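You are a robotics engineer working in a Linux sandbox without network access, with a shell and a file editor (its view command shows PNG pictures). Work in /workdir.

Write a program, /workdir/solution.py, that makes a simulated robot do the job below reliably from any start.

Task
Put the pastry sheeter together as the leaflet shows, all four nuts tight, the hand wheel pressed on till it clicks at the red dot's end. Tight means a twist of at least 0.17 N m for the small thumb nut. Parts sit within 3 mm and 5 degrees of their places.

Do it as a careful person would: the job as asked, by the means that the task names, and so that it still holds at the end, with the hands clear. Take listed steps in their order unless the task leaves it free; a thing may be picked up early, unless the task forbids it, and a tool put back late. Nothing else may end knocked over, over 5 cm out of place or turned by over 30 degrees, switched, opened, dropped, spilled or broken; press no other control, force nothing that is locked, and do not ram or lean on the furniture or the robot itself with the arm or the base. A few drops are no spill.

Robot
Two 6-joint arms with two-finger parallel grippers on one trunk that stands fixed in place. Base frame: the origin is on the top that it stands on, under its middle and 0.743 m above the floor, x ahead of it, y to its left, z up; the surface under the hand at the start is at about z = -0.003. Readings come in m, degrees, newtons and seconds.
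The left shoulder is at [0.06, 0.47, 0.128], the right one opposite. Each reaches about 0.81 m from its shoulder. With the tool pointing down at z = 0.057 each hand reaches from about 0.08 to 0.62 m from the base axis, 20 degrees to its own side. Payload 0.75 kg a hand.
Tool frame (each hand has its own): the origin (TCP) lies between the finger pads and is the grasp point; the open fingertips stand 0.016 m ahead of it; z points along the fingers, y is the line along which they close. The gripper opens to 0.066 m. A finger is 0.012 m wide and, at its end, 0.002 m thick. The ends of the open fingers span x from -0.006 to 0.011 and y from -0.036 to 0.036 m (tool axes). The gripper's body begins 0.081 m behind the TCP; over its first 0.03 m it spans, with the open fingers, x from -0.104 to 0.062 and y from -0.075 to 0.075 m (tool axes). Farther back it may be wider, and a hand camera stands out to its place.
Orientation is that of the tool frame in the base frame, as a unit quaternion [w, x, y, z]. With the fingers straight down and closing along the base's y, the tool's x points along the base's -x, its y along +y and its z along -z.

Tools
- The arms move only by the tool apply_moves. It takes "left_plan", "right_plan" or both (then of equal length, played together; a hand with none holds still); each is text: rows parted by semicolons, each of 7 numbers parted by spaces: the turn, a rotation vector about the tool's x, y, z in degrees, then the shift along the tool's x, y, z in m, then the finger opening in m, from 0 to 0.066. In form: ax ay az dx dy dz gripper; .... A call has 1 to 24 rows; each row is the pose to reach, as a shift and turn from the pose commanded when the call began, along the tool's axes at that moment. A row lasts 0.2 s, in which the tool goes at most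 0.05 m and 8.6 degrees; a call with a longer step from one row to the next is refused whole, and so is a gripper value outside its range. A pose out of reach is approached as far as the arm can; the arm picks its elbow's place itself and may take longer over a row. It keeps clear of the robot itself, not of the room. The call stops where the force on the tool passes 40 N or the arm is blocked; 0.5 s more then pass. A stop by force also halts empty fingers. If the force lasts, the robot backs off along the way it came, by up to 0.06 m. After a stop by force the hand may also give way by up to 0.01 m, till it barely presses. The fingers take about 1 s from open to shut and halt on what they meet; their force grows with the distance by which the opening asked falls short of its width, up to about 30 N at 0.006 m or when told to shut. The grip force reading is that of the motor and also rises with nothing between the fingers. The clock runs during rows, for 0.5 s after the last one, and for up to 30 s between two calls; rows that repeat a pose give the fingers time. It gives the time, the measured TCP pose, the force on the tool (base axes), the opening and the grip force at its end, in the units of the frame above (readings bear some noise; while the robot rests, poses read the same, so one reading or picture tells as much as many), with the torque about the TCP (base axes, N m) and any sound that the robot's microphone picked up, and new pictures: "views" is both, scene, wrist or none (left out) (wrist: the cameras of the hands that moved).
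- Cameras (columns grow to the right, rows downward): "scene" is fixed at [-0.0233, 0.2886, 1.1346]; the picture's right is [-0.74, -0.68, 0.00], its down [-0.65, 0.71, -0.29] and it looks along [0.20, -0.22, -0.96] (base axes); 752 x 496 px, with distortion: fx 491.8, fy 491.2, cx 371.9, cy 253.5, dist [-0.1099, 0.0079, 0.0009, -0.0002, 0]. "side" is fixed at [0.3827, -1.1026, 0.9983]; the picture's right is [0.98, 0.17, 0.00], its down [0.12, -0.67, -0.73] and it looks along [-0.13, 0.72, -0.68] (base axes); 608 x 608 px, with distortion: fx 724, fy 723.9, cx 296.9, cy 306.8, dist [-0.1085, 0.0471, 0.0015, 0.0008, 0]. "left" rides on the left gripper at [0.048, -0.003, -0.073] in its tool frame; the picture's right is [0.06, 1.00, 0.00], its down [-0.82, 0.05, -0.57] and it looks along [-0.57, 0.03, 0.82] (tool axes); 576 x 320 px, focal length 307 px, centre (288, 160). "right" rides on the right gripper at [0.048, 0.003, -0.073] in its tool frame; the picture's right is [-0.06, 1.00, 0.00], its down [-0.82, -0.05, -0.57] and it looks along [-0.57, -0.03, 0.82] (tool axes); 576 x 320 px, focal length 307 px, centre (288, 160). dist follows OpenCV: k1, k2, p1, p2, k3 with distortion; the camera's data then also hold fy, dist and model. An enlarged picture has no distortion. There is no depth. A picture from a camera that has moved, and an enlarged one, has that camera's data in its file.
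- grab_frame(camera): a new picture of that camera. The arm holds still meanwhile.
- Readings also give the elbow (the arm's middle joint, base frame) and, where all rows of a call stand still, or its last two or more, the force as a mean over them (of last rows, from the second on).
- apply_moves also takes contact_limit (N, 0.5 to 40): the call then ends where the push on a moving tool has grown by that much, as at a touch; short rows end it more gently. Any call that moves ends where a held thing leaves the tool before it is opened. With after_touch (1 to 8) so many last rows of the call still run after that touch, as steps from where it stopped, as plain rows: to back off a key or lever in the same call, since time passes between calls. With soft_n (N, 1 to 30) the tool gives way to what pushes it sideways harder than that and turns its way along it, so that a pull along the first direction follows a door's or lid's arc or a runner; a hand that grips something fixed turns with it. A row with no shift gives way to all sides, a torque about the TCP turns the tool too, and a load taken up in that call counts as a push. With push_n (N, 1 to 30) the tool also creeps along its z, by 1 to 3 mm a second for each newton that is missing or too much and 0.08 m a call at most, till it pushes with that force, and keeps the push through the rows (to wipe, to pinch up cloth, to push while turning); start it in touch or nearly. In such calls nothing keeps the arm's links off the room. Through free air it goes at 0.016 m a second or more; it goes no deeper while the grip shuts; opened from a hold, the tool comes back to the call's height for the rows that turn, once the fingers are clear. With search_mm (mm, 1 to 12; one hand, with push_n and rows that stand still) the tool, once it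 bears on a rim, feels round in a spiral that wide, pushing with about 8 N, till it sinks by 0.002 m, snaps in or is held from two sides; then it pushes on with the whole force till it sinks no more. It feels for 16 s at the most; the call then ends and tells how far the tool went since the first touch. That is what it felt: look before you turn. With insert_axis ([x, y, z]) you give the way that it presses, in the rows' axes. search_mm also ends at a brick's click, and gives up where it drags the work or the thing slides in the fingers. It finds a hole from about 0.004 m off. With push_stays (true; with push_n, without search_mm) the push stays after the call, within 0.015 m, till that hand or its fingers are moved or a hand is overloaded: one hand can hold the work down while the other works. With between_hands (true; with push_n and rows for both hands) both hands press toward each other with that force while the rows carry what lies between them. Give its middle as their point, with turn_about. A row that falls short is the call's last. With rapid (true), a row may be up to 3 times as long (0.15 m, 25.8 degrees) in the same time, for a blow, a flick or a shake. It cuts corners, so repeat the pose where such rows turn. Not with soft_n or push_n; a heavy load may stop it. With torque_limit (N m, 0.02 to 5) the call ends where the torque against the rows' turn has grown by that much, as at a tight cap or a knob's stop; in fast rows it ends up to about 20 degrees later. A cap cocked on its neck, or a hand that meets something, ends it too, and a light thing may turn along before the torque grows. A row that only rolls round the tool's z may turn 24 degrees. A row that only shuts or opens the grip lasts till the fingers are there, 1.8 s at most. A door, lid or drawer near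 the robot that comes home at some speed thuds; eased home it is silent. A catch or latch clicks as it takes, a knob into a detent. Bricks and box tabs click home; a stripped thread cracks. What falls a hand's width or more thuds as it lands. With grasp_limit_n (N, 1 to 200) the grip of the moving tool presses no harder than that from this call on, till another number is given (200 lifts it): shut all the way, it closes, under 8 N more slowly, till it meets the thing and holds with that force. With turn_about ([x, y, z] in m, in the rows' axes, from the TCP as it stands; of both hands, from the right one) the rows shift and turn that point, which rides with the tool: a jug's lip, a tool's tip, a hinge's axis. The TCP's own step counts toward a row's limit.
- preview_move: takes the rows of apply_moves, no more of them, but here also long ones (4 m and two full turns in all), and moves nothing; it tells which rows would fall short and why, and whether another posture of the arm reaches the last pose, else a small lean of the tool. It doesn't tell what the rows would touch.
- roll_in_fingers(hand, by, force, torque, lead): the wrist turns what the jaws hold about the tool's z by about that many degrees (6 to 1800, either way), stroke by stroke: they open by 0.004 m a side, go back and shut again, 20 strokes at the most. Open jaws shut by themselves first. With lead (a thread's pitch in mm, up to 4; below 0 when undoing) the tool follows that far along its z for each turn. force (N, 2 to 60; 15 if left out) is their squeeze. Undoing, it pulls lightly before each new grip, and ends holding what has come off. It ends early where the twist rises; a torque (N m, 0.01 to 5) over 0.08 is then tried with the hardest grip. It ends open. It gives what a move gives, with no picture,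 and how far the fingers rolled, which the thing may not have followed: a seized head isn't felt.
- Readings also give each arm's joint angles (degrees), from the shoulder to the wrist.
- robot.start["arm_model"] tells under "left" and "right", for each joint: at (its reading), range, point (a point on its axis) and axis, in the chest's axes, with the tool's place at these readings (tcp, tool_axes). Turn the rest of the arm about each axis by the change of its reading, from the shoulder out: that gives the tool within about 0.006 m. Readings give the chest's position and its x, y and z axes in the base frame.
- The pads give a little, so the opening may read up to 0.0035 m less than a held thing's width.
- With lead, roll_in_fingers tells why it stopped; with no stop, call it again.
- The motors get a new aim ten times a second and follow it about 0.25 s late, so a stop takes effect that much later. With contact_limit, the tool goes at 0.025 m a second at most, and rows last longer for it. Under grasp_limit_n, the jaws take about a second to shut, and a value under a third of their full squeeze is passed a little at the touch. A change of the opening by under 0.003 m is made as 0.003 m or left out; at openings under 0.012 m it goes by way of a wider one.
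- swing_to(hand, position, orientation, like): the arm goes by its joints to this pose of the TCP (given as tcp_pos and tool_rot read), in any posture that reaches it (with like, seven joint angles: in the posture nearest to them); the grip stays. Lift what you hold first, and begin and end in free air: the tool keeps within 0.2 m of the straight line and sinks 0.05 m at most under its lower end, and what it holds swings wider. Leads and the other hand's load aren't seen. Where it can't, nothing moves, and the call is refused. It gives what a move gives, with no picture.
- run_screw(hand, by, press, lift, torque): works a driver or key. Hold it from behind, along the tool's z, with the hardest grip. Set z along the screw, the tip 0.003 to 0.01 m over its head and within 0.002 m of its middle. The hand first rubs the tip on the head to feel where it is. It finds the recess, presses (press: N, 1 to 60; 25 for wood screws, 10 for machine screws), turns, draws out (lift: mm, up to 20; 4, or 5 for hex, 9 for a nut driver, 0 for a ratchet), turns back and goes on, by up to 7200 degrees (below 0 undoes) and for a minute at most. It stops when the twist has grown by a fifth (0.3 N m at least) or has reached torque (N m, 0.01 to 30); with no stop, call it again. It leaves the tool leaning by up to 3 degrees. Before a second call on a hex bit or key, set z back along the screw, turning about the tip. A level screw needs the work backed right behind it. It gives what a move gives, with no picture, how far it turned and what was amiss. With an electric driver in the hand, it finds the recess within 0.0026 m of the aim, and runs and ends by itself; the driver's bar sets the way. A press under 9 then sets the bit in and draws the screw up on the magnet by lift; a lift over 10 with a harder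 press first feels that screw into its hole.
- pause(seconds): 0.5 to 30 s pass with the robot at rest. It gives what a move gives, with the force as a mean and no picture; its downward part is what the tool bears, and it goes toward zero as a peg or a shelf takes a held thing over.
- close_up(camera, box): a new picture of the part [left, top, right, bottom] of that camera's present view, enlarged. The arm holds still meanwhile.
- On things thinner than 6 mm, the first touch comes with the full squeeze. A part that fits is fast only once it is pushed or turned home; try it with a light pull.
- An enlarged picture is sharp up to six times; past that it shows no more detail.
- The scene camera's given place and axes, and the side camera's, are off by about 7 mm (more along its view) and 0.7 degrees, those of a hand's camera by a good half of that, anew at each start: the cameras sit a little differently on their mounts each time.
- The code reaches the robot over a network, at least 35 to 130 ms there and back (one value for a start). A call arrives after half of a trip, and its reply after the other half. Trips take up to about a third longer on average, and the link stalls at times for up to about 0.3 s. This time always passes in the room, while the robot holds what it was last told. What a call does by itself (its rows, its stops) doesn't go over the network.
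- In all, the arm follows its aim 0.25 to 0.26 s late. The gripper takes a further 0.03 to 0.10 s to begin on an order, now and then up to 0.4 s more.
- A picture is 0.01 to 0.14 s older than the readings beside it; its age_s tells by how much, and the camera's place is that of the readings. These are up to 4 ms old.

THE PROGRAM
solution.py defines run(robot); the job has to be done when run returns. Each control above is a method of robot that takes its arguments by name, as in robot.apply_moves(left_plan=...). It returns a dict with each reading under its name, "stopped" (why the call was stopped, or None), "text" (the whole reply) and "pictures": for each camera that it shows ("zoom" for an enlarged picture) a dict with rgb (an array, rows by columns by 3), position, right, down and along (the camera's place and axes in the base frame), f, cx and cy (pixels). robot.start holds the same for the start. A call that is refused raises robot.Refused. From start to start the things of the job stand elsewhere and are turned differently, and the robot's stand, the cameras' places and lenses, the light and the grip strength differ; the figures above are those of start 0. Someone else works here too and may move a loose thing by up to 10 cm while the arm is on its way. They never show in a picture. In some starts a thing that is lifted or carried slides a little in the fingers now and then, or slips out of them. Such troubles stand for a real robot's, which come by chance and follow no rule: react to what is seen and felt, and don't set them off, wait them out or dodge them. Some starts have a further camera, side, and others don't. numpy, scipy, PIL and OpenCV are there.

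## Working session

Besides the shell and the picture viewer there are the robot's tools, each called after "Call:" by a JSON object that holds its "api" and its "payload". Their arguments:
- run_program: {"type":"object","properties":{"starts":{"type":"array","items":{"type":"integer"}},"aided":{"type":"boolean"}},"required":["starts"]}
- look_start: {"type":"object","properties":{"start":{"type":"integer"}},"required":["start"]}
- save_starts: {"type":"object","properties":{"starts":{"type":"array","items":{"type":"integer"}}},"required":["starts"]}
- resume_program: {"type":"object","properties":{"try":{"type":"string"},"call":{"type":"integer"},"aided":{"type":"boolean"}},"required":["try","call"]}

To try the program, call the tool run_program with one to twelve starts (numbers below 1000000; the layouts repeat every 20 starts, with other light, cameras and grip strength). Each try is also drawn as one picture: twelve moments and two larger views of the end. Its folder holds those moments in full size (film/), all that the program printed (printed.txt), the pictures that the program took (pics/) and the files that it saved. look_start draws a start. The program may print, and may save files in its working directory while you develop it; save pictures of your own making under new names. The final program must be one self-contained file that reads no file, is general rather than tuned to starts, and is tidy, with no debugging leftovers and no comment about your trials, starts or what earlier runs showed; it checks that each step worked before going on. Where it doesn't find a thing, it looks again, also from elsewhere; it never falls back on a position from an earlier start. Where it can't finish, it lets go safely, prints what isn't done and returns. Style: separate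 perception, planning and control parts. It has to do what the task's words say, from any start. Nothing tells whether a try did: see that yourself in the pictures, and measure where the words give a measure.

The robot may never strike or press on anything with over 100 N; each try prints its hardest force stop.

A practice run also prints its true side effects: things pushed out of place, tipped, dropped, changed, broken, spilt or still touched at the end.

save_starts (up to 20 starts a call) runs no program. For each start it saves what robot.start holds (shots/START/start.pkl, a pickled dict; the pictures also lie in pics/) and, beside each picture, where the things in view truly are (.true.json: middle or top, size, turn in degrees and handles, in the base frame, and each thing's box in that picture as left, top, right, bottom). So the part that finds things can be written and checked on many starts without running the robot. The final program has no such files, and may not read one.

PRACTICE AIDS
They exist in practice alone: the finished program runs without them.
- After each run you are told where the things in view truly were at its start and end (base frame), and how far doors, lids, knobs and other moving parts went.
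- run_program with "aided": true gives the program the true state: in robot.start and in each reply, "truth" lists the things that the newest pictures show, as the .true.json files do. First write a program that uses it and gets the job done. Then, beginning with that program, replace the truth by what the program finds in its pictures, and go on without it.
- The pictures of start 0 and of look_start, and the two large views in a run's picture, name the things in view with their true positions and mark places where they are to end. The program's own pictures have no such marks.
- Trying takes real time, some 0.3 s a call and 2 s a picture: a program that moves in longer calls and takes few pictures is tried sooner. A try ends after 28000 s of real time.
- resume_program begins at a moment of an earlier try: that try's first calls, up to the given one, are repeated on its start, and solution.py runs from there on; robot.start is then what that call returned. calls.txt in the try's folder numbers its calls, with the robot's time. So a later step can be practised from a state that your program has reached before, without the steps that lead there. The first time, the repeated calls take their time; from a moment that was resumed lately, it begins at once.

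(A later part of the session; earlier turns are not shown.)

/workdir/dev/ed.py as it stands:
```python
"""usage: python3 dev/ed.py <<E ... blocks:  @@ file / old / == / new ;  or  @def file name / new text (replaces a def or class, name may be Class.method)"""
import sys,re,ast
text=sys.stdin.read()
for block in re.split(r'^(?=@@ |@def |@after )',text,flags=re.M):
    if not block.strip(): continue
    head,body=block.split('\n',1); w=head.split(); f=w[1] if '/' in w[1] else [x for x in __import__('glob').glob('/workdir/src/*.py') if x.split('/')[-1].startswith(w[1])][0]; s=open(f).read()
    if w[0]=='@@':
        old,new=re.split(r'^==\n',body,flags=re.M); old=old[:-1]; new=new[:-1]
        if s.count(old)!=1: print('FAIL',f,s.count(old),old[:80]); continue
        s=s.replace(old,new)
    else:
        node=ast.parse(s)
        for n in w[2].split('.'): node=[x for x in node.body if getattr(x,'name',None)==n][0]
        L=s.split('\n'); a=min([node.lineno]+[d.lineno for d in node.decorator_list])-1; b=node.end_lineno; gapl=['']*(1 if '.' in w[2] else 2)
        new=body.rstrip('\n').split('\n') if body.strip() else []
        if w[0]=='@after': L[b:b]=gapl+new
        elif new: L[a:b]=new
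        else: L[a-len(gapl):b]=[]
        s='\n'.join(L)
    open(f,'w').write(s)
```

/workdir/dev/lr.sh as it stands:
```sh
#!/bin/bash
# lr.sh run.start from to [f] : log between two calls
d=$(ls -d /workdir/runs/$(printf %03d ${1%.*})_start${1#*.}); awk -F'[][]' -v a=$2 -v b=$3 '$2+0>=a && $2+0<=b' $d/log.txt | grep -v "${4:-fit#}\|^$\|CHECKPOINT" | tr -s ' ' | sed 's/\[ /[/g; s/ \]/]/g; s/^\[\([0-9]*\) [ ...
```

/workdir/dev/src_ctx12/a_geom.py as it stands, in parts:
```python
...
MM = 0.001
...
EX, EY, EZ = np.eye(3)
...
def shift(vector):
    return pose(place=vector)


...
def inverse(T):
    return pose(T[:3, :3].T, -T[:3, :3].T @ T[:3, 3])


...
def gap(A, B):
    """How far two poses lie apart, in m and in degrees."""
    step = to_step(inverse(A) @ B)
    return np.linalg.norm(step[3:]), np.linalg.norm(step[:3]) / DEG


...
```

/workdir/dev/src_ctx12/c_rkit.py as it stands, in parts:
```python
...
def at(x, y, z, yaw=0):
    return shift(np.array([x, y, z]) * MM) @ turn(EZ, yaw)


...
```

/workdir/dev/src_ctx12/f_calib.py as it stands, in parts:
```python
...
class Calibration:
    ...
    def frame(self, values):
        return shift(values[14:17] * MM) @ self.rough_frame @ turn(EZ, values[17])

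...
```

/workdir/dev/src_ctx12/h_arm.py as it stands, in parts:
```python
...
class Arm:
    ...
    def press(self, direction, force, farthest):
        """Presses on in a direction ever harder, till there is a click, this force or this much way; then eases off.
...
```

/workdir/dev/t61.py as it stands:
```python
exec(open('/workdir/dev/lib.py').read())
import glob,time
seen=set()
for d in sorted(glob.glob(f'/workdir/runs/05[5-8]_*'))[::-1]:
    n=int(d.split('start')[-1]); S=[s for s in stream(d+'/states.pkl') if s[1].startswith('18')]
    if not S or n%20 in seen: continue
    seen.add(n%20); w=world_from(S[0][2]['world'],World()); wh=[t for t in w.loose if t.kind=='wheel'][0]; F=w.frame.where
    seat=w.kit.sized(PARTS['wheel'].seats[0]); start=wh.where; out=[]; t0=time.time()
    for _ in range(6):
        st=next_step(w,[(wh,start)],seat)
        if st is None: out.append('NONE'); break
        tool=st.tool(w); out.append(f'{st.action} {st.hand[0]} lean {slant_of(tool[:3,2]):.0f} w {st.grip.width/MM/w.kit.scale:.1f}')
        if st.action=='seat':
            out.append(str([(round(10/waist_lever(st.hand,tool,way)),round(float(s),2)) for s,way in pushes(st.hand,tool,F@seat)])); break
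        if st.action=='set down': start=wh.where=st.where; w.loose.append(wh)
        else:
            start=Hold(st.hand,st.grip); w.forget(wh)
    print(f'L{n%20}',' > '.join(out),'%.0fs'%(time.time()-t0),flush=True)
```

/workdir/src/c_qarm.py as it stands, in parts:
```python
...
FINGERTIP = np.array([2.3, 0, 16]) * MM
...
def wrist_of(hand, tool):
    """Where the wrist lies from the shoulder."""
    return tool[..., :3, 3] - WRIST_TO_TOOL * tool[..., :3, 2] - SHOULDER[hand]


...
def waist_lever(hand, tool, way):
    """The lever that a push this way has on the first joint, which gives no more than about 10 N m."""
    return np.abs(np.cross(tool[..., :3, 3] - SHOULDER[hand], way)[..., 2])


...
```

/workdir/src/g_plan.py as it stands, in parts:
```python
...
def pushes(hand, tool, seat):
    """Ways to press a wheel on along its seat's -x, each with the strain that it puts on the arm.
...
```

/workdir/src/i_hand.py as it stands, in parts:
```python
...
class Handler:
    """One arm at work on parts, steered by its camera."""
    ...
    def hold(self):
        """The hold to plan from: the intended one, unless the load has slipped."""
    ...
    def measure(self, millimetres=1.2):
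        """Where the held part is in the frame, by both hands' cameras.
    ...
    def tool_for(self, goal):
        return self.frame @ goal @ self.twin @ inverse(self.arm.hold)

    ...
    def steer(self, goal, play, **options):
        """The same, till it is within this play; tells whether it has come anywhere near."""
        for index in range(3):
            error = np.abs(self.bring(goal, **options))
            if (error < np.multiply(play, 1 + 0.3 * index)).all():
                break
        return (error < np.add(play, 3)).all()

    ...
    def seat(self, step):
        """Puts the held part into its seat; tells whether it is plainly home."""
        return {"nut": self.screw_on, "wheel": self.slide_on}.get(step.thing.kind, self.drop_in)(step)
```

View /workdir/dev/m.png

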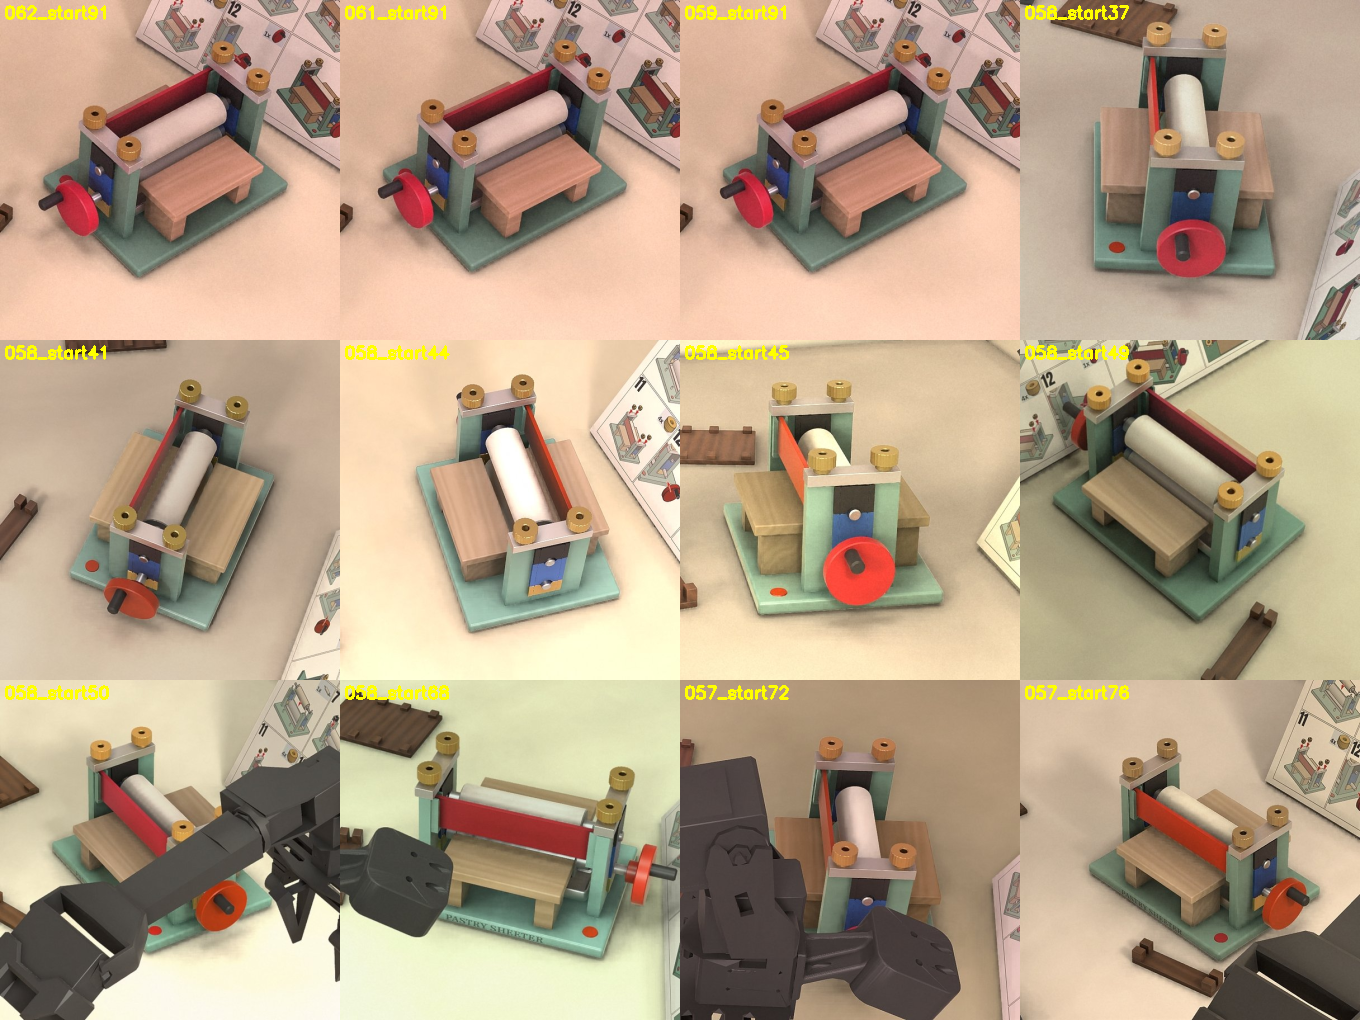

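```bash
cd /workdir && python3 dev/ed.py <<'E'
@def g_plan pushes
def wheel_push(tool, seat, slant):
    """The way to press a wheel on. It is held off its middle, so the push slants toward the bore lest it jam."""
    off = (inverse(seat) @ tool @ shift(0.6 * FINGERTIP))[..., :3, 3] * (0, 1, 1)
    return -(EX + slant * off / np.linalg.norm(off, axis=-1, keepdims=True)) @ seat[:3, :3].T
@@ g_plan
            strains = [strain for strain, _ in pushes(hold.hand, seat @ turns @ hold.grip.tool, seat)]
            costs += 40 * (1 + len(self.world.mishaps)) * np.min(strains, 0)
==
            levers = waist_lever(hold.hand, tools[-1], wheel_push(tools[-1], seat, 0.35))
            costs += 40 * (1 + len(self.world.mishaps)) * np.clip(levers - 0.38, 0, 0.17)
@def i_hand Handler.click_on
    def click_on(self, seat):
        """Presses the wheel home; tells whether it has clicked."""
        arm, first = self.arm, self.tool_for(seat)
        for newtons, slant in ((26, 0.65), (30, 0.35), (34, 0.65), (34, 0.35)):
            if arm.clicks or gap(self.tool_for(seat), first)[1] > 9:
                break
            self.steer(seat @ at(1, 0, 0), (30, 1.5, 1.5, 2, 1.2, 1.2), pace=0.002, touching=True)
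            arm.press(-self.frame[:3, 0], newtons * wheel_push(arm.tool, self.frame @ seat, slant), 15 * MM)
            self.measure(2.5)
        return arm.clicks > 0
@@ dev/t61.py
str([(round(10/waist_lever(st.hand,tool,way)),round(float(s),2)) for s,way in pushes(st.hand,tool,F@seat)])
==
str([round(10/waist_lever(st.hand,tool,wheel_push(tool,F@seat,s))) for s in (.65,.35)])+' reach %.3f'%np.linalg.norm(wrist_of(st.hand,tool))
E
(timeout 550 python3 dev/t61.py > dev/t61.txt 2>&1 &); python3 dev/sm.py 64 93 | cut -c1-170 | tail -50
```

```text
start93 panL:5 braL30:16 braR:10 steL:6 T bluL30:8 T bluR:8 <531 white roller has slipped out of fingers> whiL:4 blaR23:5 blaR23:5 boaL:4 T boaR:4 guaR21:9 barR23:4 barR:
```

```bash
cd /workdir && dev/lr.sh 64.93 1135 1400 | cut -c1-150 | head -110
```

```text
1137 twist 115 .14 False
1141 twist 115 .14 False
1145 twist 115 .14 False
1146 nut at 2.7 F [-3 -6 -2]
1151 twist 115 .14 False
1155 twist 115 .14 False
1159 twist 115 .14 False
1163 twist 115 .14 False
1167 twist 115 .14 False
1168 nut at 1.4 F [-3 -4 -1]
1173 twist 115 .14 False
1177 twist 115 .14 False
1180 > apply_moves stopped in row 5 (right hand): the torque grew by the amount asked; the commanded pose is now the measured one
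1181 twist 115 .14 True
1182 nut at .3 F [-4 -3 -0]
1188 > apply_moves stopped in row 10 (right hand): the held thing left the tool; the commanded pose is now the measured one
1189 twist 60 .34 False
1210 SETBACK the fingers find no nut on the stud
1250 GONE roller rest
1271 IDENT nut [581 114] NO
1278 IDENT nut [206 -320] NO
1314 IDENT nut [-82 172] NO
1318 PLAN pick up: nut right lean 30 drop 0 span 0 at [.29 -.33 -0] 4.5s
1335 PICKED nut w=23.5/24.3 off [-0 .1 0 -1.1 -.2 -0]
1335 PLAN seat: nut right lean 30 drop 0 span 75 at [.09 -.03 .13] 1.0s
1341 WATCH from [238 143 263]
1346 z=158 err [0 -.1 .1 -.5 .3 .3] F [-2 -4 -1] slip [.2 -.8 -.8] T[-369.4 -126.7 -16.4 -42.1]
1349 z=142 err [-.3 -.4 .1 -.3 -.4 4.5] F [6 4 3] slip [.2 -.7 -1] T[-369.7 -126.1 -148.5 -42.1]
1352 z=142 err [.6 -.1 .1 -.6 .4 4.5] F [-5 -3 4] slip [.1 -.7 -1.1] T[-369.4 -126.8 -148.5 -42.1]
1355 z=142 err [.5 -0 .1 -.5 .5 4.5] F [-6 -6 4] slip [0 -.7 -1.1] T[-369.5 -126.9 -148.5 -42.1]
1358 z=142 err [0 -0 -0 -.4 .6 4.5] F [-5 -5 4] slip [-0 -.6 -1.2] T[-369.6 -127 -148.5 -42]
1361 z=142 err [.1 -.3 .1 .5 .7 4.5] F [2 2 7] slip [-0 -.6 -1.3] T[-37.5 -127.1 -148.5 -42.1]
1364 z=142 err [.2 -.5 -0 .6 .7 4.5] F [2 1 7] slip [-.1 -.5 -1.3] T[-37.5 -127.1 -148.5 -42]
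1368 z=135 err [1.1 -1.7 -.1 1.6 1 12.3] F [6 5 6] slip [.1 -.5 -1.4] T[-371.6 -126.7 -148.5 -16.9]
1371 z=143 err [.2 -.3 -.2 1.7 1 3.7] F [-4 -3 1] slip [.1 -.5 -1.5] T[-371.7 -127.4 -148.4 -41.8]
1374 z=142 err [.1 -.7 -.2 1.4 .6 4.5] F [5 5 4] slip [.2 -.5 -1.5] T[-371.3 -127 -148.5 -41.8]
1377 z=142 err [.4 -.6 -.2 1.4 .6 4.5] F [-1 0 7] slip [.3 -.5 -1.6] T[-371.3 -127 -148.5 -41.8]
1380 z=142 err [.3 -.6 -.1 1.3 .6 4.4] F [-2 0 6] slip [.3 -.5 -1.6] T[-371.2 -127 -148.4 -41.9]
1384 z=135 err [.1 -.3 -0 1.8 -.6 12.5] F [4 3 7] slip [1.3 -1 -1.3] T[-371.3 -125.2 -148.7 -17]
1387 z=143 err [.2 -.6 -.2 1.4 .2 3.8] F [-3 -2 4] slip [1.3 -1 -1.3] T[-371.3 -126.7 -148.6 -41.8]
1390 z=142 err [.5 -.8 .1 1.4 .4 4.5] F [6 3 11] slip [1.2 -1 -1.4] T[-371.3 -126.8 -148.5 -42.1]
1393 z=142 err [.4 -.8 -.1 1.3 .3 4.5] F [1 0 10] slip [1.2 -1 -1.5] T[-371.2 -126.7 -148.5 -41.9]
1396 z=142 err [0 -.4 -.1 1.3 .3 4.6] F [-2 -4 5] slip [1.2 -1 -1.5] T[-371.2 -126.8 -148.6 -41.9]
1397 SETBACK the nut does not go into its place
```

```bash
cd /workdir && awk -F'[][ ]' '$2>=1180 && $2<=1222' runs/064_start93/log.txt | cut -c1-170; sed -n '1180,1212p' runs/064_start93/calls.txt | cut -d' ' -f1,2,4 | tr '\n' ';'; grep -E "PLAN seat: nut|PICKED nut" runs/064_start93/log.txt | head -3; cat src/f_eyes.py | sed -n '/^class Watch/,/^class Eyes/p'; cat dev/vf.py
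```

```text
[1180 1753s]    > apply_moves stopped in row 5 (right hand): the torque grew by the amount asked; the commanded pose is now the measured one
[1181 1754s]    twist 115 0.14 True
[1182 1754s]    fit#1030 nut s=0.52/0.51 n=112 st=0.8 [ 0.09 -0.26  0.    0.21  1.15 -0.11]
[1182 1754s]   nut at 0.3 F [-4. -3. -0.]
[1184 1756s]    fit#1031 frame s=0.53/0.64 n=608 st=0.3 [-0.05 -0.01  0.01  0.02 -0.28 -0.24]
[1188 1764s]    > apply_moves stopped in row 10 (right hand): the held thing left the tool; the commanded pose is now the measured one
[1189 1766s]    twist 60 0.34 False
[1195 1774s]    fit#1032 frame s=0.19/0.21 n=549 st=2.6 [ 0.12 -0.29  0.03  2.84  1.52 -1.64]
[1200 1784s]    fit#1033 frame s=0.17/0.23 n=526 st=2.0 [ 0.07 -0.13 -0.01  2.03  0.89 -1.59]
[1205 1790s]    fit#1034 frame s=0.20/0.21 n=538 st=3.1 [ 0.08 -0.13 -0.32  3.26  2.53  0.14]
[1210 1799s]    fit#1035 nut s=0.12/0.08 n=89 st=0.5 [-0.01 -0.06  0.   -0.07  0.37  0.33]
[1210 1799s] SETBACK the fingers find no nut on the stud
[1216 1810s]    fit#1036 frame s=0.17/0.12 n=1209 st=3.5 [ 0.01 -2.21  2.26 20.71  7.44 10.08]
[1219 1818s]    fit#1037 frame s=0.17/0.24 n=1279 st=4.1 [-2.4   0.53  2.79 17.04 -1.91 21.08]
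[1221 1822s]    fit#1038 frame s=0.15/0.20 n=1210 st=4.1 [ -0.98  -1.58   3.36  24.78 -17.02 -10.77]
1180 1753.1 apply_moves;1181 1754.3 apply_moves;1182 1754.4 close_up;1183 1756.3 apply_moves;1184 1756.4 grab_frame;1185 1757.7 apply_moves;1186 1758.8 apply_moves;1187 1760.0 apply_moves;1188 1764.5 apply_moves;1189 1765.9 apply_moves;1190 1768.9 apply_moves;1191 1769.8 apply_moves;1192 1770.8 apply_moves;1193 1772.2 apply_moves;1194 1773.6 apply_moves;1195 1773.7 grab_frame;1196 1775.2 apply_moves;1197 1776.5 apply_moves;1198 1777.9 apply_moves;1199 1783.7 apply_moves;1200 1783.7 grab_frame;1201 1785.3 apply_moves;1202 1786.5 apply_moves;1203 1787.9 apply_moves;1204 1789.5 apply_moves;1205 1789.5 grab_frame;1206 1790.9 apply_moves;1207 1791.9 apply_moves;1208 1793.1 apply_moves;1209 1798.9 apply_moves;1210 1799.0 close_up;1211 1800.5 apply_moves;1212 1801.5 swing_to;[918 1191s]  PICKED nut w=23.3/24.3 off [-0.2 -0.5  0.2 -1.4 -0.2  0.7]
[918 1191s] PLAN seat: nut right lean 30 drop 0 span 85 at [0.09 0.03 0.13] 0.1s
[1075 1498s]  PICKED nut w=23.1/24.3 off [ 0.1 -0.8 -0.  -1.2 -0.2  0.9]
class Watch:
    """The camera of a hand at rest, trained on the frame. All poses here are in the frame."""

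    def __init__(self, eyes, arm):
        self.eyes, self.arm, self.world = eyes, arm, eyes.world
        frame, wide = self.world.frame, eyes.hand_picture(arm)
        close = eyes.close_to(arm, wide, moved(frame.where, frame.shape.points), 5)
        fit = eyes.sight_frame(arm, [wide, close], frame.where, 2.5)
        if fit.score < FRAME_SEEN:
            self.world.frame_is_sure = False
            raise Setback("the frame is not where it was")
        self.wide = wide.taken_from(inverse(fit.where) @ wide.camera)

    def look(self, thing, where, screens):
        """A view of a part that is about here, trued up by the frame beside it."""
        picture = self.eyes.close_to(self.arm, self.wide, moved(where, thing.shape.points), 25)
        screens, rest = screens + fingers_in(picture, self.arm), self.world.assembly(but=thing)
        nudge = fit_edges([picture], rest, SAME, spread((0.03, 0.03, 0.3), (0.5, 0.5, 0.2)),
                          screens + [(thing.shape, where, 2 * MM)])
        if nudge.strain > 1.5:
            self.wide = self.wide.taken_from(inverse(nudge.where) @ self.wide.camera)
            self.world.frame.where = levelled(self.world.frame.where @ nudge.where, self.world.frame.where)
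        return View(picture.taken_from(inverse(nudge.where) @ picture.camera), thing.shape,
                    screens + [(shape, T, 0.0) for shape, T in rest])

    def examine(self, thing, beliefs, screens):
        """Tries some beliefs of where a part sits; tells whether it is seen as one of them has it."""
        view = self.look(thing, thing.where, screens)
        tried = [view.refine(belief, belief.doubt) for belief in beliefs]
        best = max(tried, key=lambda belief: belief.score * min(1, belief.count / (0.7 * tried[0].count + 1)))
        if best.score > 0.27:
            thing.where = best.where
        return best.score > 0.27


"""vf.py run n[p|r] ... : montage of fits (p: prior, r: raw) -> dev/m.png"""
exec(open('/workdir/dev/lib.py').read())
ims=[]
for a in sys.argv[1:]:
    if ':' in a: F=fits_of(a[:-1]); continue
    r=thaw(F[int(a.rstrip('prw'))]); p=r['pics'][-1 if 'w' in a else 0]
    im=np.ascontiguousarray(overlay(p,[] if 'r' in a else [(r['members'],r['prior' if 'p' in a else 'where'])],r['screens'])[::-1,::-1])
    if im.shape[1]!=1152: im=cv2.resize(im,None,fx=640/im.shape[0],fy=640/im.shape[0],interpolation=cv2.INTER_AREA)
    cv2.putText(im,f"{a} {r['score']:.2f}",(8,34),0,1.1,(255,255,0),2); ims.append(im)
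n=len(ims); mont(ims,'/workdir/dev/m.png',1 if n==1 else 2 if n<=4 else 3,0,.85 if n==1 else .6 if n<=4 else .45)
```

```bash
cd /workdir && python3 dev/vf.py 64.93: 1030 1031 1032 1033 1034 1035; cat dev/t52.py; python3 dev/t52.py 64.93 1183 1212 | cut -c1-200; grep -E "PLAN seat: nut" runs/064_start93/log.txt | head -3
```

```text
exec(open('/workdir/dev/lib.py').read())
for m in stream(rundir(sys.argv[1])+'/moves.pkl'):
    if int(sys.argv[2])<=m[0]<=int(sys.argv[3]): print(m[0],m[1][0],'want',m[3].round(1),'miss',(m[4]-m[3]).round(1),'lag',m[-1].round(1)[1:3])
1183 r want [ 42.1  38.   48.4  19.1  86.4 -66.8] miss [ 0.   1.2 -1.7 -0.   1.2  0.1] lag [-0.7 -0.7]
1185 r want [ 42.1  38.   48.4  19.   86.4 -66.8] miss [-0.   0.4 -1.2  0.1  0.5 -0.1] lag [-3.3  1.3]
1186 r want [ 42.1  38.   48.4  19.   86.4 -66.8] miss [ 0.   0.  -0.1  0.  -0.3 -0.1] lag [-3.5  1.8]
1190 r want [ 42.1  38.   48.5  19.   86.4 -66.9] miss [-0.4  1.  -1.5 -0.9  0.6  1. ] lag [-1.9  0.7]
1191 r want [ 42.1  38.   48.5  19.   86.4 -66.9] miss [-0.6  0.3 -0.3 -0.3 -0.2 -0.5] lag [-4.5  2.8]
1192 r want [ 42.1  38.   48.5  19.   86.4 -66.9] miss [-0.6 -0.3  0.5 -0.3 -0.6 -0.3] lag [-4.6  2.9]
1196 r want [ 42.1  38.4  48.   19.   86.2 -67. ] miss [ 1.5 -1.   1.2  1.   2.5  0.5] lag [-2.8  1.7]
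1197 r want [ 42.1  38.4  48.   19.   86.2 -67. ] miss [ 1.5 -0.3  0.   0.7  2.6  0.3] lag [-2.4  1.2]
1201 r want [ 42.1  38.8  47.6  19.   86.  -67. ] miss [ 1.1 -0.2 -0.2  0.7  2.3  0. ] lag [-2.2  1.2]
1202 r want [ 42.1  38.8  47.6  19.   86.  -67. ] miss [ 1.1 -0.3 -0.   0.7  2.2  0.2] lag [-2.1  2.4]
1206 r want [ 42.1  39.6  46.1  18.9  86.4 -66.5] miss [ 0.8 -0.6  0.8  0.1  1.4 -0.1] lag [-2.   1.3]
1207 r want [ 42.1  39.6  46.1  18.9  86.4 -66.5] miss [ 0.7 -0.1 -0.1  0.1  1.5 -0.1] lag [-1.8  0.9]
[918 1191s] PLAN seat: nut right lean 30 drop 0 span 85 at [0.09 0.03 0.13] 0.1s
[1075 1498s] PLAN seat: nut right lean 22 drop 0 span 115 at [ 0.09 -0.03  0.13] 0.1s
[1335 2018s] PLAN seat: nut right lean 30 drop 0 span 75 at [ 0.09 -0.03  0.13] 1.0s
```

View /workdir/dev/m.png

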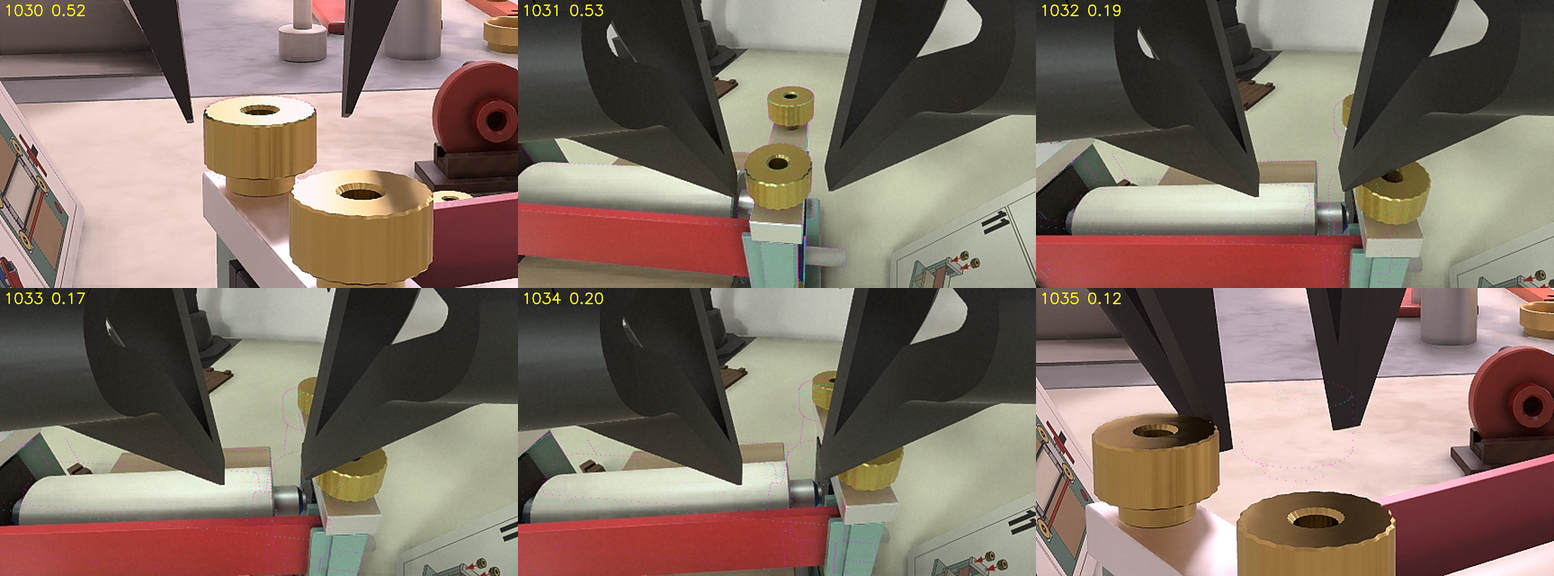

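```bash
cd /workdir && cat dev/t61.txt | cut -c1-200; dev/lr.sh 64.82 640 800 | cut -c1-150 | head -70; grep -E "SEATED|RELOOK|PRESSED" runs/064_start82/log.txt | cut -c1-130
```

```text
L11 pick up r lean 30 w 12.1 > seat r lean 18 w 12.1 > [20, 20] reach 0.451 1s
L3 pick up r lean 43 w 11.4 > take over l lean 52 w 12.1 > seat l lean 10 w 12.1 > [56, 41] reach 0.419 8s
L8 pick up r lean 5 w 12.1 > seat r lean 30 w 12.1 > [17, 18] reach 0.529 1s
L10 pick up r lean 30 w 12.1 > seat r lean 0 w 12.1 > [73, 55] reach 0.417 1s
L9 pick up r lean 34 w 11.4 > take over l lean 45 w 12.1 > take over r lean 45 w 11.4 > take over l lean 45 w 12.1 > seat l lean 30 w 12.1 > [20, 20] reach 0.571 57s
L5 pick up r lean 31 w 12.1 > seat r lean 10 w 12.1 > [1154, 151] reach 0.415 0s
L4 pick up r lean 35 w 11.4 > take over l lean 45 w 12.1 > seat l lean 10 w 12.1 > [65, 44] reach 0.415 8s
L1 pick up r lean 33 w 12.1 > seat r lean 0 w 12.1 > [91, 59] reach 0.483 0s
L17 pick up r lean 30 w 12.1 > seat r lean 10 w 12.1 > [31, 28] reach 0.515 0s
L12 pick up r lean 32 w 12.1 > seat r lean 10 w 12.1 > [56, 43] reach 0.467 0s
L0 pick up r lean 50 w 11.4 > take over l lean 37 w 12.1 > seat l lean 10 w 12.1 > [59, 43] reach 0.404 16s
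L19 pick up r lean 60 w 12.1 > seat r lean 31 w 12.1 > [29, 25] reach 0.568 1s
L18 pick up r lean 35 w 11.4 > take over l lean 45 w 12.1 > seat l lean 10 w 12.1 > [72, 49] reach 0.373 8s
L16 pick up r lean 5 w 12.1 > seat r lean 0 w 12.1 > [38, 38] reach 0.455 0s
L15 pick up r lean 28 w 11.4 > take over l lean 30 w 12.1 > seat l lean 10 w 12.1 > [122, 59] reach 0.436 9s
L7 pick up r lean 6 w 12.1 > seat r lean 0 w 12.1 > [46, 46] reach 0.436 0s
L6 pick up r lean 47 w 11.4 > seat r lean 60 w 11.4 > [14, 16] reach 0.479 4s
L2 pick up r lean 29 w 12.1 > seat r lean 10 w 12.1 > [229, 104] reach 0.392 0s
L14 pick up r lean 5 w 12.1 > seat r lean 45 w 12.1 > [15, 17] reach 0.542 1s
L13 pick up r lean 5 w 12.1 > take over l lean 45 w 11.4 > seat l lean 45 w 11.4 > [14, 16] reach 0.495 4s
640 z=43 err [.2 2.3 -0 1.4 -.4 2.5] F [1 -3 0] slip [22.1 -1.8 1.4] T[-1.1 0 .2 10]
643 z=52 err [-.4 .3 .2 -1.3 0 -4.2] F [3 -4 -4] slip [22.2 -1.8 1.5] T[-.3 -.4 0 1.8]
646 z=45 err [-0 2.2 -.2 -0 .1 -.2] F [0 0 0] slip [24.6 -2.1 1.7] T[-.5 -.4 .3 9.2]
649 z=43 err [.4 2.2 -.3 1.3 -.1 2.5] F [1 -4 0] slip [27.1 -2.9 1.9] T[-.9 -.2 .3 8.3]
652 z=52 err [-.4 .4 -.1 -1.5 0 -3.7] F [1 -4 -4] slip [27.1 -2.8 2] T[.1 -.3 -.2 2.1]
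655 z=45 err [-0 1.8 .1 -.1 -0 .3] F [1 -1 1] slip [29 -3.6 2.7] T[-.3 -.3 -0 6.9]
658 z=43 err [.3 2 -.3 .8 -.6 2.4] F [0 -4 0] slip [31.1 -3.9 2.8] T[-.3 -.6 .4 8.3]
661 z=52 err [-.4 .2 -.1 -1.3 -.8 -3.5] F [2 -4 -4] slip [31.2 -4.3 3.1] T[-.2 -.5 -0 1.1]
664 z=45 err [-.1 .9 .1 -0 -.3 .5] F [1 0 1] slip [31.9 -4.7 3.4] T[-.4 -.1 .1 7.9]
667 z=43 err [0 .2 -.4 1.7 -.3 2.4] F [0 -3 3] slip [32.6 -4.7 3.4] T[-.2 0 -0 8.4]
670 z=43 err [.1 2 -.2 1.8 -.1 2.2] F [0 -1 4] slip [35 -4.7 3.8] T[-.3 -.2 .5 8.2]
673 z=51 err [.2 .6 -.4 -.9 -.6 -2.9] F [1 -4 -4] slip [35.2 -4.8 4] T[-.5 -.7 -.2 4.4]
676 z=44 err [.1 1.8 -.1 .6 -.2 .5] F [0 0 2] slip [36.9 -4.8 4.2] T[-0 -.1 .5 8]
679 z=43 err [0 1.7 -.2 1 -.8 2.2] F [2 -4 0] slip [39.1 -5 4.7] T[-.4 -.5 .5 8.2]
682 z=51 err [-0 .5 -.2 -1.1 -.8 -3.6] F [1 -4 -4] slip [39.1 -5.1 4.7] T[-.3 -.5 -.2 3.2]
685 z=44 err [.1 1.8 .2 -.3 -.2 .9] F [-2 -1 2] slip [41.1 -5.2 5] T[-.1 -.2 .6 7.7]
688 z=51 err [-.4 .7 .2 -1.5 -.1 -3] F [2 -4 -4] slip [41.2 -5.3 5] T[0 -.3 .1 3.8]
689 SETBACK the steel roller does not go into its place
694 PLAN set down: steel roller left lean 34 drop 0 span 0 at [.07 .19 .01] 1.8s
703 PLAN pick up: steel roller left lean 0 drop 0 span 0 at [.07 .19 .01] .2s
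718 PICKED steel roller w=32.9/33.6 off [-0 -.5 .4 -.6 .1 .2]
718 PLAN seat: steel roller left lean 0 drop 0 span 0 at [0 0 .04] .0s
724 WATCH from [146 -380 181]
729 z=126 err [.1 .2 .2 .5 -1 -1.3] F [-2 5 -5] slip [-.2 .3 .1] T[-.8 -1 .1 1.8]
732 z=51 err [-.2 .3 -.2 -.7 -.7 -.1] F [0 0 -1] slip [-.2 .2 .2] T[-.6 -.3 .2 1.2]
735 z=44 err [0 .8 -.1 -0 -0 .8] F [0 0 1] slip [-.7 .2 .2] T[-.3 0 .4 1.1]
738 z=43 err [.1 1.8 .3 .2 .4 2.2] F [2 -5 -1] slip [-3 .9 .1] T[-.5 -.4 .5 9.7]
741 z=51 err [-.1 .2 .3 -.4 1.2 -1.2] F [2 -5 -4] slip [-3 .9 .1] T[-.8 -0 .3 .7]
744 z=44 err [.1 .3 .1 0 .9 2] F [0 0 0] slip [-3.3 1 .1] T[-.2 -.7 .1 4.9]
747 z=43 err [.3 1.8 .2 .5 .9 2.1] F [2 -3 3] slip [-5.3 1.4 .1] T[-.7 -.7 .6 9.8]
750 z=51 err [-.1 .4 .3 -1.5 -.2 -1.7] F [1 -4 -4] slip [-5.4 1.3 .1] T[-.5 -.4 -.1 2.7]
753 z=44 err [-.3 .6 -.2 -1 .6 .7] F [0 0 0] slip [-6 1.3 .1] T[-0 -1.2 .5 1.2]
756 z=43 err [.1 .7 .2 -.2 .9 1.9] F [3 -4 -1] slip [-6.5 1.2 .2] T[.1 -.5 .6 9.8]
760 SEATED steel roller [-0 1.2 .2 -.5 .4 1.7] s=.58 ok=1 T[-.3 -1 2.4 10]
761 PLAN pick up: blue block right lean 0 drop 0 span 0 at [.1 -.09 -0] .9s
776 PICKED blue block w=17.3/17.7 off [-0 -.2 .1 -.4 -0 -.2]
776 PLAN seat: blue block right lean 0 drop 1 span 0 at [.08 0 .04] .1s
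781 WATCH from [-106 218 263]
786 z=124 err [-.1 0 .1 -.1 -1.1 -.6] F [-1 -1 0] slip [-.3 -.2 -.8] T[.1 0 .2 -.1]
789 z=107 err [.1 0 -.1 .4 -.5 -.1] F [0 1 1] slip [-.3 -.1 -.8] T[-.3 .5 .3 .1]
792 z=101 err [-.1 -.1 .1 -.2 -.6 -0] F [-1 1 1] slip [-.4 -.1 -.7] T[.3 .5 -.2 .9]
795 z=94 err [-.3 -.3 -.1 -.4 .3 .6] F [0 0 1] slip [-.4 0 -.7] T[.6 .6 .2 .1]
798 z=80 err [-.1 -0 -.3 -.2 -.3 -.1] F [0 0 1] slip [-.4 .1 -.8] T[.2 .2 .2 .3]
[391 523s]  SEATED pan [ 0.6  0.3  0.3  1.   0.7 -1.2] s=0.39 ok=1 T[ 1.  1. -0.  1.]
[444 582s]  SEATED brass bearing [-0.1 -0.   0.2 -0.1  0.1 -0. ] s=0.58 ok=1 T[ 0.  -0.  -0.2  1. ]
[550 722s]  SEATED brass bearing [ 0.  -0.4 -0.1  0.2 -0.2 -0.2] s=0.40 ok=1 T[-0.  -1.  -0.2  0. ]
[760 928s]  SEATED steel roller [-0.   1.2  0.2 -0.5  0.4  1.7] s=0.58 ok=1 T[-0.3 -1.   2.4 10. ]
[811 985s]  SEATED blue block [-0.1  0.  -0.1  0.1  0.1 -0. ] s=0.53 ok=1 T[ 0.  -0.   0.3  1. ]
[885 1078s]  SEATED blue block [-0.2  0.3 -0.3  1.3  1.1  2.3] s=0.57 ok=0 T[-0.  -1.   4.3  0. ]
[890 1084s]  RELOOK blue block [ 0.6 -0.2 -0.  -0.4 -1.1  0.8]
[936 1134s]  SEATED white roller [-0.  -1.1  0.1  0.7  0.2  1.1] s=0.72 ok=1 T[ -1.    0.    2.2 -16. ]
[984 1191s]  SEATED black bearing [-0.   0.6  0.1 -0.1  0.2 -0. ] s=0.60 ok=1 T[ 0.   1.  -0.2  0. ]
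[1046 1280s]  SEATED black bearing [-1.1  0.4 -0.2 -1.   0.8  3.1] s=0.72 ok=0 T[-0.  -1.   3.8  0. ]
[1051 1287s]  RELOOK black bearing [ 0.2  0.7  0.1  0.1 -1.1  0.7]
[1085 1331s]  SEATED board [-0.3  0.1  0.1 -0.3  0.1  0.3] s=0.78 ok=1 T[-1.   0.5 -0.3  1. ]
[1124 1386s]  SEATED board [ 0.3 -0.1  0.1 -0.1  0.1  0.1] s=0.76 ok=1 T[-0.   0.5 -0.3  0. ]
[1175 1451s]  SEATED guard [ 0.   0.1  0.1 -0.  -0.2 -0.3] s=0.77 ok=1 T[-1. -1.  0.  0.]
[1212 1495s]  SEATED bar [-0.  -0.2 -0.1  0.   0.1 -0. ] s=0.71 ok=1 T[ 1.  -0.   0.1  0. ]
[1277 1587s]  SEATED bar [ 0.7 -0.6 -0.5  0.8  0.2  2.4] s=0.82 ok=0 T[-0.   0.   3.1  1. ]
[1282 1594s]  RELOOK bar [ 0.6 -0.1  0.  -0.  -1.5  0.8]
[1401 1891s]  SEATED nut [ 0.  0. 60.  0.  0.  0.] s=0.53 ok=1 T[ 138.   -31.2 -114.    40. ]
[1528 2210s]  SEATED nut [ 0.  0. 60.  0.  0.  0.] s=0.57 ok=1 T[ 138.    17.2 -114.    40. ]
[1741 2596s]  SEATED nut [  0.   0. -75.   0.   0.   0.] s=0.38 ok=1 T[-0.  -0.2  1.  43. ]
[2090 3009s]  SEATED nut [  0.    0.  160.    0.    0.    4.3] s=0.41 ok=0 T[-0.  48.2  1.  43. ]
[2130 3057s]  PRESSED right 1N clicks 0 F [-0. -1.  1.]
[2149 3073s]  PRESSED right 2N clicks 1 F [-2. -2.  2.]
[2153 3078s]  SEATED wheel [0. 0. 0. 0. 0. 0.] s=0.53 ok=1 
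```

```bash
cd /workdir && sed -n 1,84p src/c_rkit.py; sed -n 100,252p src/c_rkit.py
```

```text
# =============================================================================
# The kit: how each part is held, how it can lie and how it goes into its seat
# =============================================================================

@dataclass(eq=False)
class Grip:
    tool: np.ndarray    # the tool's pose in the part's axes
    width: float
    cost: float
    seats: bool = True  # whether the part can be seated in this grip

    def squared(self, hold):
        """A thing's pose in the tool once the shut fingers have centred it between them."""
        return from_step(to_step(hold @ self.tool) * (0, 1, 0, 1, 0, 1)) @ inverse(self.tool)


def grips_round(point, closing, width, depth, cost=0.0, step=7.5, seats=True):
    """Grips from all round a closing line, the fingertips this deep past a point (mm)."""
    point, closing = np.asarray(point, float), np.asarray(closing, float)
    first = -EZ if abs(closing[2]) < 0.01 else -EX
    grips = []
    for angle in np.arange(0, 360, step):
        along = rotation(closing * angle * DEG) @ first
        axes = np.column_stack([np.cross(closing, along), closing, along])
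        grips.append(Grip(pose(axes, (point + depth * along) * MM), width * MM, cost, seats))
    return grips


def turning_grips(points, closing, width, depth):
    """Grips that only serve to get a part off a wrong face, or into the other hand."""
    return [grip for point in points for s in SIDES
            for grip in grips_round(point, s * closing, width, depth, 0.7, 15, seats=False)]


def corner_grips(point, width, thickness):
    """Turning grips askew across a slab, for a hand that must lean to reach it."""
    return [replace(grip, cost=1.5 + abs(skew) / 10) for skew in (-20, -10, 10, 20)
            for cos, sin in [(math.cos(skew * DEG), math.sin(skew * DEG))]
            for grip in grips_round(point, (0, cos, sin), width * cos + thickness * abs(sin),
                                    4 + abs(width * abs(sin) - thickness * cos) / 2, step=15, seats=False)
            if grip.tool[2, 2] < -0.6]


def at(x, y, z, yaw=0):
    return shift(np.array([x, y, z]) * MM) @ turn(EZ, yaw)


@dataclass(eq=False)
class Part:
    """All lengths are for a kit of the nominal size."""
    seats: list         # poses in the frame, one for each such part
    way: list           # poses from the seat that lead to it; the last is just clear of it
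    play: tuple         # the errors that the last may have: degrees about x, y, z, then mm
    drops: tuple        # how far short of its seat it may be let go, mm
    grips: list         # with the fingertips, not the tool's origin, at their place
    twins: list         # the turns that leave it looking the same
    faces: list         # the turns that lay it on each face, the usual one first
    steady: int = 1     # on so many of them it may be set down
    ways_round: list = None     # the turns that it may have in its seat, if not just its twins

    @property
    def outward(self):
        return unit(self.way[-1][:3, 3])

    def short_by(self, far):
        return pose(self.way[-1][:3, :3], far * self.outward)


HALF_TURN = [SAME, turn(EZ, 180)]
OVER, ON_X, ON_Y = turn(EX, 180), turn(EY, 90), turn(EX, 90)
BOARD_LEAN = turn(EX, -12)


def also_upside_down(height):
    return spun([SAME, turn(EX, 180, (0, 0, height * MM / 2))], 180)


def block_part(seat, height, depth, drops, twins, faces):
    grips = (grips_round((0, 0, height / 2), EX, 19, depth) + turning_grips([(8, 0, height / 2)], EY, 34.1, 5)
             + grips_round((0, 0, height / 2), EX, 19, depth - 6, 3, 15, seats=False))
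    return Part([at(end * 85, 0, seat) for end in SIDES], [at(0, 0, z - seat) for z in (134, 115, 109)],
                (2.5, 1.2, 1.0, 0.5, 0.8, 1.5), drops, grips, twins, faces, steady=3)



# In the order of the leaflet.
PARTS = {
    "pan": Part([at(0, 0, 12)], [at(0, 10, 124), at(0, 10, 45), at(0, 0, 6)], (3, 1.2, 0.8, 1.2, 1.2, 2), (0,),
                [grip for x in (0, -12, 12) for grip in grips_round((x, 0, 7.5), EY, 46, 4, abs(x) / 30)]
                + turning_grips([(45, 0, 6.5)], EY, 46, 2), HALF_TURN, [SAME, OVER]),
    "brass bearing": block_part(28, 18, 2, (*range(1, 24, 3), 28, 34, 40, 46), HALF_TURN, [SAME, ON_X, ON_Y, OVER]),
    "steel roller": roller_part(46, [SAME]),
    "blue block": block_part(46, 39, -3, (1, 5, 9), also_upside_down(39), [SAME, ON_X, ON_Y]),
    "white roller": roller_part(85, HALF_TURN),
    "black bearing": block_part(85, 24.4, 2, (1, 4, 7), HALF_TURN, [SAME, ON_X, ON_Y, OVER]),
    "board": Part([at(0, 49, 12), at(0, -49, 12, 180)],
                  [at(0, 16, 42) @ BOARD_LEAN, at(0, 0, 17) @ BOARD_LEAN], (1.5, 1.2, 1, 1.1, 1.1, 1.3), (7,),
                  grips_round((0, 0, 45.3), EY, 56, 3) + turning_grips([(45, 0, 45.3)], EY, 56, 3)
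                  + turning_grips([(45, -10, 13), (45, 10, 13)], EX, 18, 5) + corner_grips((0, 0, 45.3), 56, 8),
                  HALF_TURN, [SAME, turn(EX, 80.5), turn(EY, 81.6), OVER], steady=2),
    "guard": Part([at(0, -30.1, 74)], [at(0, 0, 58), at(0, 0, 39)], (2, 0.7, 0.7, 0.6, 1.2, 1.3), (1, 4),
                  grips_round((0, 0, 22), EY, 4, 4) + turning_grips([(40, 0, 22)], EY, 4, 4)
                  + turning_grips([(35, 0, 17.6)], EZ, 35.2, 1.7), also_upside_down(35.2), [ON_Y, SAME], steady=0),
    "bar": Part([at(end * 85, 0, 110.2) for end in SIDES], [at(0, 0, 36), at(0, 0, 20)],
                (2, 2.5, 1.2, 0.8, 0.8, 1.5), (1, 4),
                grips_round((0, 0, 5), EX, 18, 2) + grips_round((0, 0, 5), EX, 18, 0, 0.5)
                + turning_grips([(0, 26, 5)], EZ, 10, 4) + grips_round((0, 22, 5), EX, 18, 2, 3, 15, seats=False),
                also_upside_down(10), [SAME, ON_X, ON_Y]),
    "nut": Part([at(end * 85, s * 26, 120.2) for end in SIDES for s in SIDES], [at(0, 0, 27), at(0, 0, 12)],
                (2, 2, 30, 0.8, 0.8, 1.5), (0,), grips_round((0, 0, 10), EX, 22.6, 4.5),
                spun([SAME], 15), [SAME, ON_Y, OVER, turn(EY, 43)], steady=2),
    "wheel": wheel_part(),
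}

# The stands that some parts come in, and how they rest in them.
STANDS = {
    "wheel stand": {"wheel": at(2, 0, 35.6) @ turn(EY, 4.7)},
    "guard holder": {"guard": at(0, 0, 6)},
    "roller rest": {"white roller": at(0, 35, 23.9), "steel roller": at(0, -35, 23.9)},
}


class Kit:
    """The parts at the size that they have here."""

    def __init__(self, scale):
        self.scale = scale

    def shape(self, kind):
        return shape_of(kind, self.scale)

    def sized(self, T):
        return pose(T[:3, :3], self.scale * T[:3, 3])

    @functools.lru_cache(maxsize=None)
    def grips(self, kind):
        """The grips in which nothing but the pads touches the part."""
        grips = [replace(grip, tool=self.sized(grip.tool) @ shift(-FINGERTIP), width=grip.width * self.scale)
                 for grip in PARTS[kind].grips]
        return [grip for grip in grips
                if self.shape(kind).gap_to(hand_at(grip.width + 4 * MM), grip.tool, 2 * MM) > 1 * MM]

    def twins(self, kind):
        return [self.sized(T) for T in PARTS[kind].twins]

    def ways_round(self, kind):
        return [self.sized(T) for T in PARTS[kind].ways_round or PARTS[kind].twins]

    def is_home(self, thing, seat):
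        """Whether a part is in its seat, with a little to spare on the 3 mm and 5 degrees allowed."""
        turns = self.ways_round(thing.kind)
        steps = [to_step(inverse(seat @ T) @ thing.where)[:3] * np.less(PARTS[thing.kind].play[:3], 30) for T in turns]
        middle = np.mean([moved(T, thing.shape.middle) for T in turns], 0)
        return (np.linalg.norm(moved(thing.where, middle) - moved(seat, middle)) < 2.2 * MM
                and np.linalg.norm(steps, axis=1).min() < 3.5 * DEG)

    def lie(self, kind, face):
        """The pose in which a part lies with this turn on a level of zero."""
        return shift(-moved(face, self.shape(kind).points)[:, 2].min() * EZ) @ face


@dataclass(eq=False)
class Thing:
    kind: str
    shape: Shape
    where: np.ndarray   # in the room; in the frame once it is seated
    doubt: float = 6.0  # mm
    proof: float = 0.0  # how much speaks for its lying this way round
    fast: bool = False  # whether it has been screwed tight or has clicked home
    propped: bool = False   # whether it has fallen onto something, and so need not lie level

    @property
    def middle(self):
        return moved(self.where, self.shape.middle)

    @property
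    def top(self):
        return np.r_[self.middle[:2], moved(self.where, self.shape.points)[:, 2].max()]


class World:
    """What is known of the table and the things on it."""

    def __init__(self):
        self.level = -0.005     # of the table's top
        self.outward, self.extent = np.array([EX, EY, -EY]), np.array([0.6, 0.555, 0.555])     # known to be free of walls
        self.kit = self.frame = self.leaflet = None
        self.frame_is_sure = True
        self.loose, self.stands, self.seated = [], [], []
        self.last_seen = {}     # for each kind, where a hand last dealt with it
        self.mishaps = []       # tool poses at which a step has failed
        self.doubted = []       # places where what seemed the wanted part could not be picked up

    def assembly(self, but=None):
        return [(self.frame.shape, SAME)] + [(thing.shape, thing.where) for thing in self.seated if thing is not but]

    def add(self, thing):
        (self.stands if thing.kind in STANDS else self.loose).append(thing)
        farthest = (moved(thing.where, thing.shape.points) @ self.outward.T).max(0)
        self.extent = np.maximum(self.extent, farthest + (0.015, 0.04, 0.04))

    def forget(self, thing):
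        for things in (self.loose, self.stands, self.seated):
            if thing in things:
                things.remove(thing)

    def doubt(self, things):
        """These may have been mistaken for parts; the next search passes over them."""
        for thing in things:
            self.forget(thing)
            self.doubted.append(thing.middle)

    def has_room_for(self, thing, error):
        """Whether a thing, seen with this error, can truly be there and is not one that is known already."""
        height = moved(thing.where, thing.shape.points)[:, 2].min() - self.level
        return min(self.room_round(thing), height) > -error and all(
            np.linalg.norm(moved(where, shape.middle) - thing.middle) > 9 * MM
            for shape, where, _ in self.bodies() if shape is thing.shape)

    def room_round(self, thing):
        """The gap to a thing's neighbours, which are given the benefit of the doubt."""
        back = inverse(thing.where)
        return min(thing.shape.gap_to(shape, back @ where, 10 * MM) + min(2 * berth, 4 * MM)
                   for shape, where, berth in [*self.bodies(), fixtures()[0]])

    def missing(self, kind):
        return len(PARTS[kind].seats) - sum(thing.kind == kind for thing in self.loose + self.seated)

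    def bodies(self, but=None):
        """The shape and pose of everything but one thing, and the berth to give it."""
        bodies = [(thing.shape, thing.where, thing.doubt * MM)
                  for thing in self.loose + self.stands + [self.leaflet] if thing not in (but, None)]
        if self.frame not in (but, None):
            bodies += [(shape, self.frame.where @ T, 0.5 * MM) for shape, T in self.assembly(but)]
        return bodies
```

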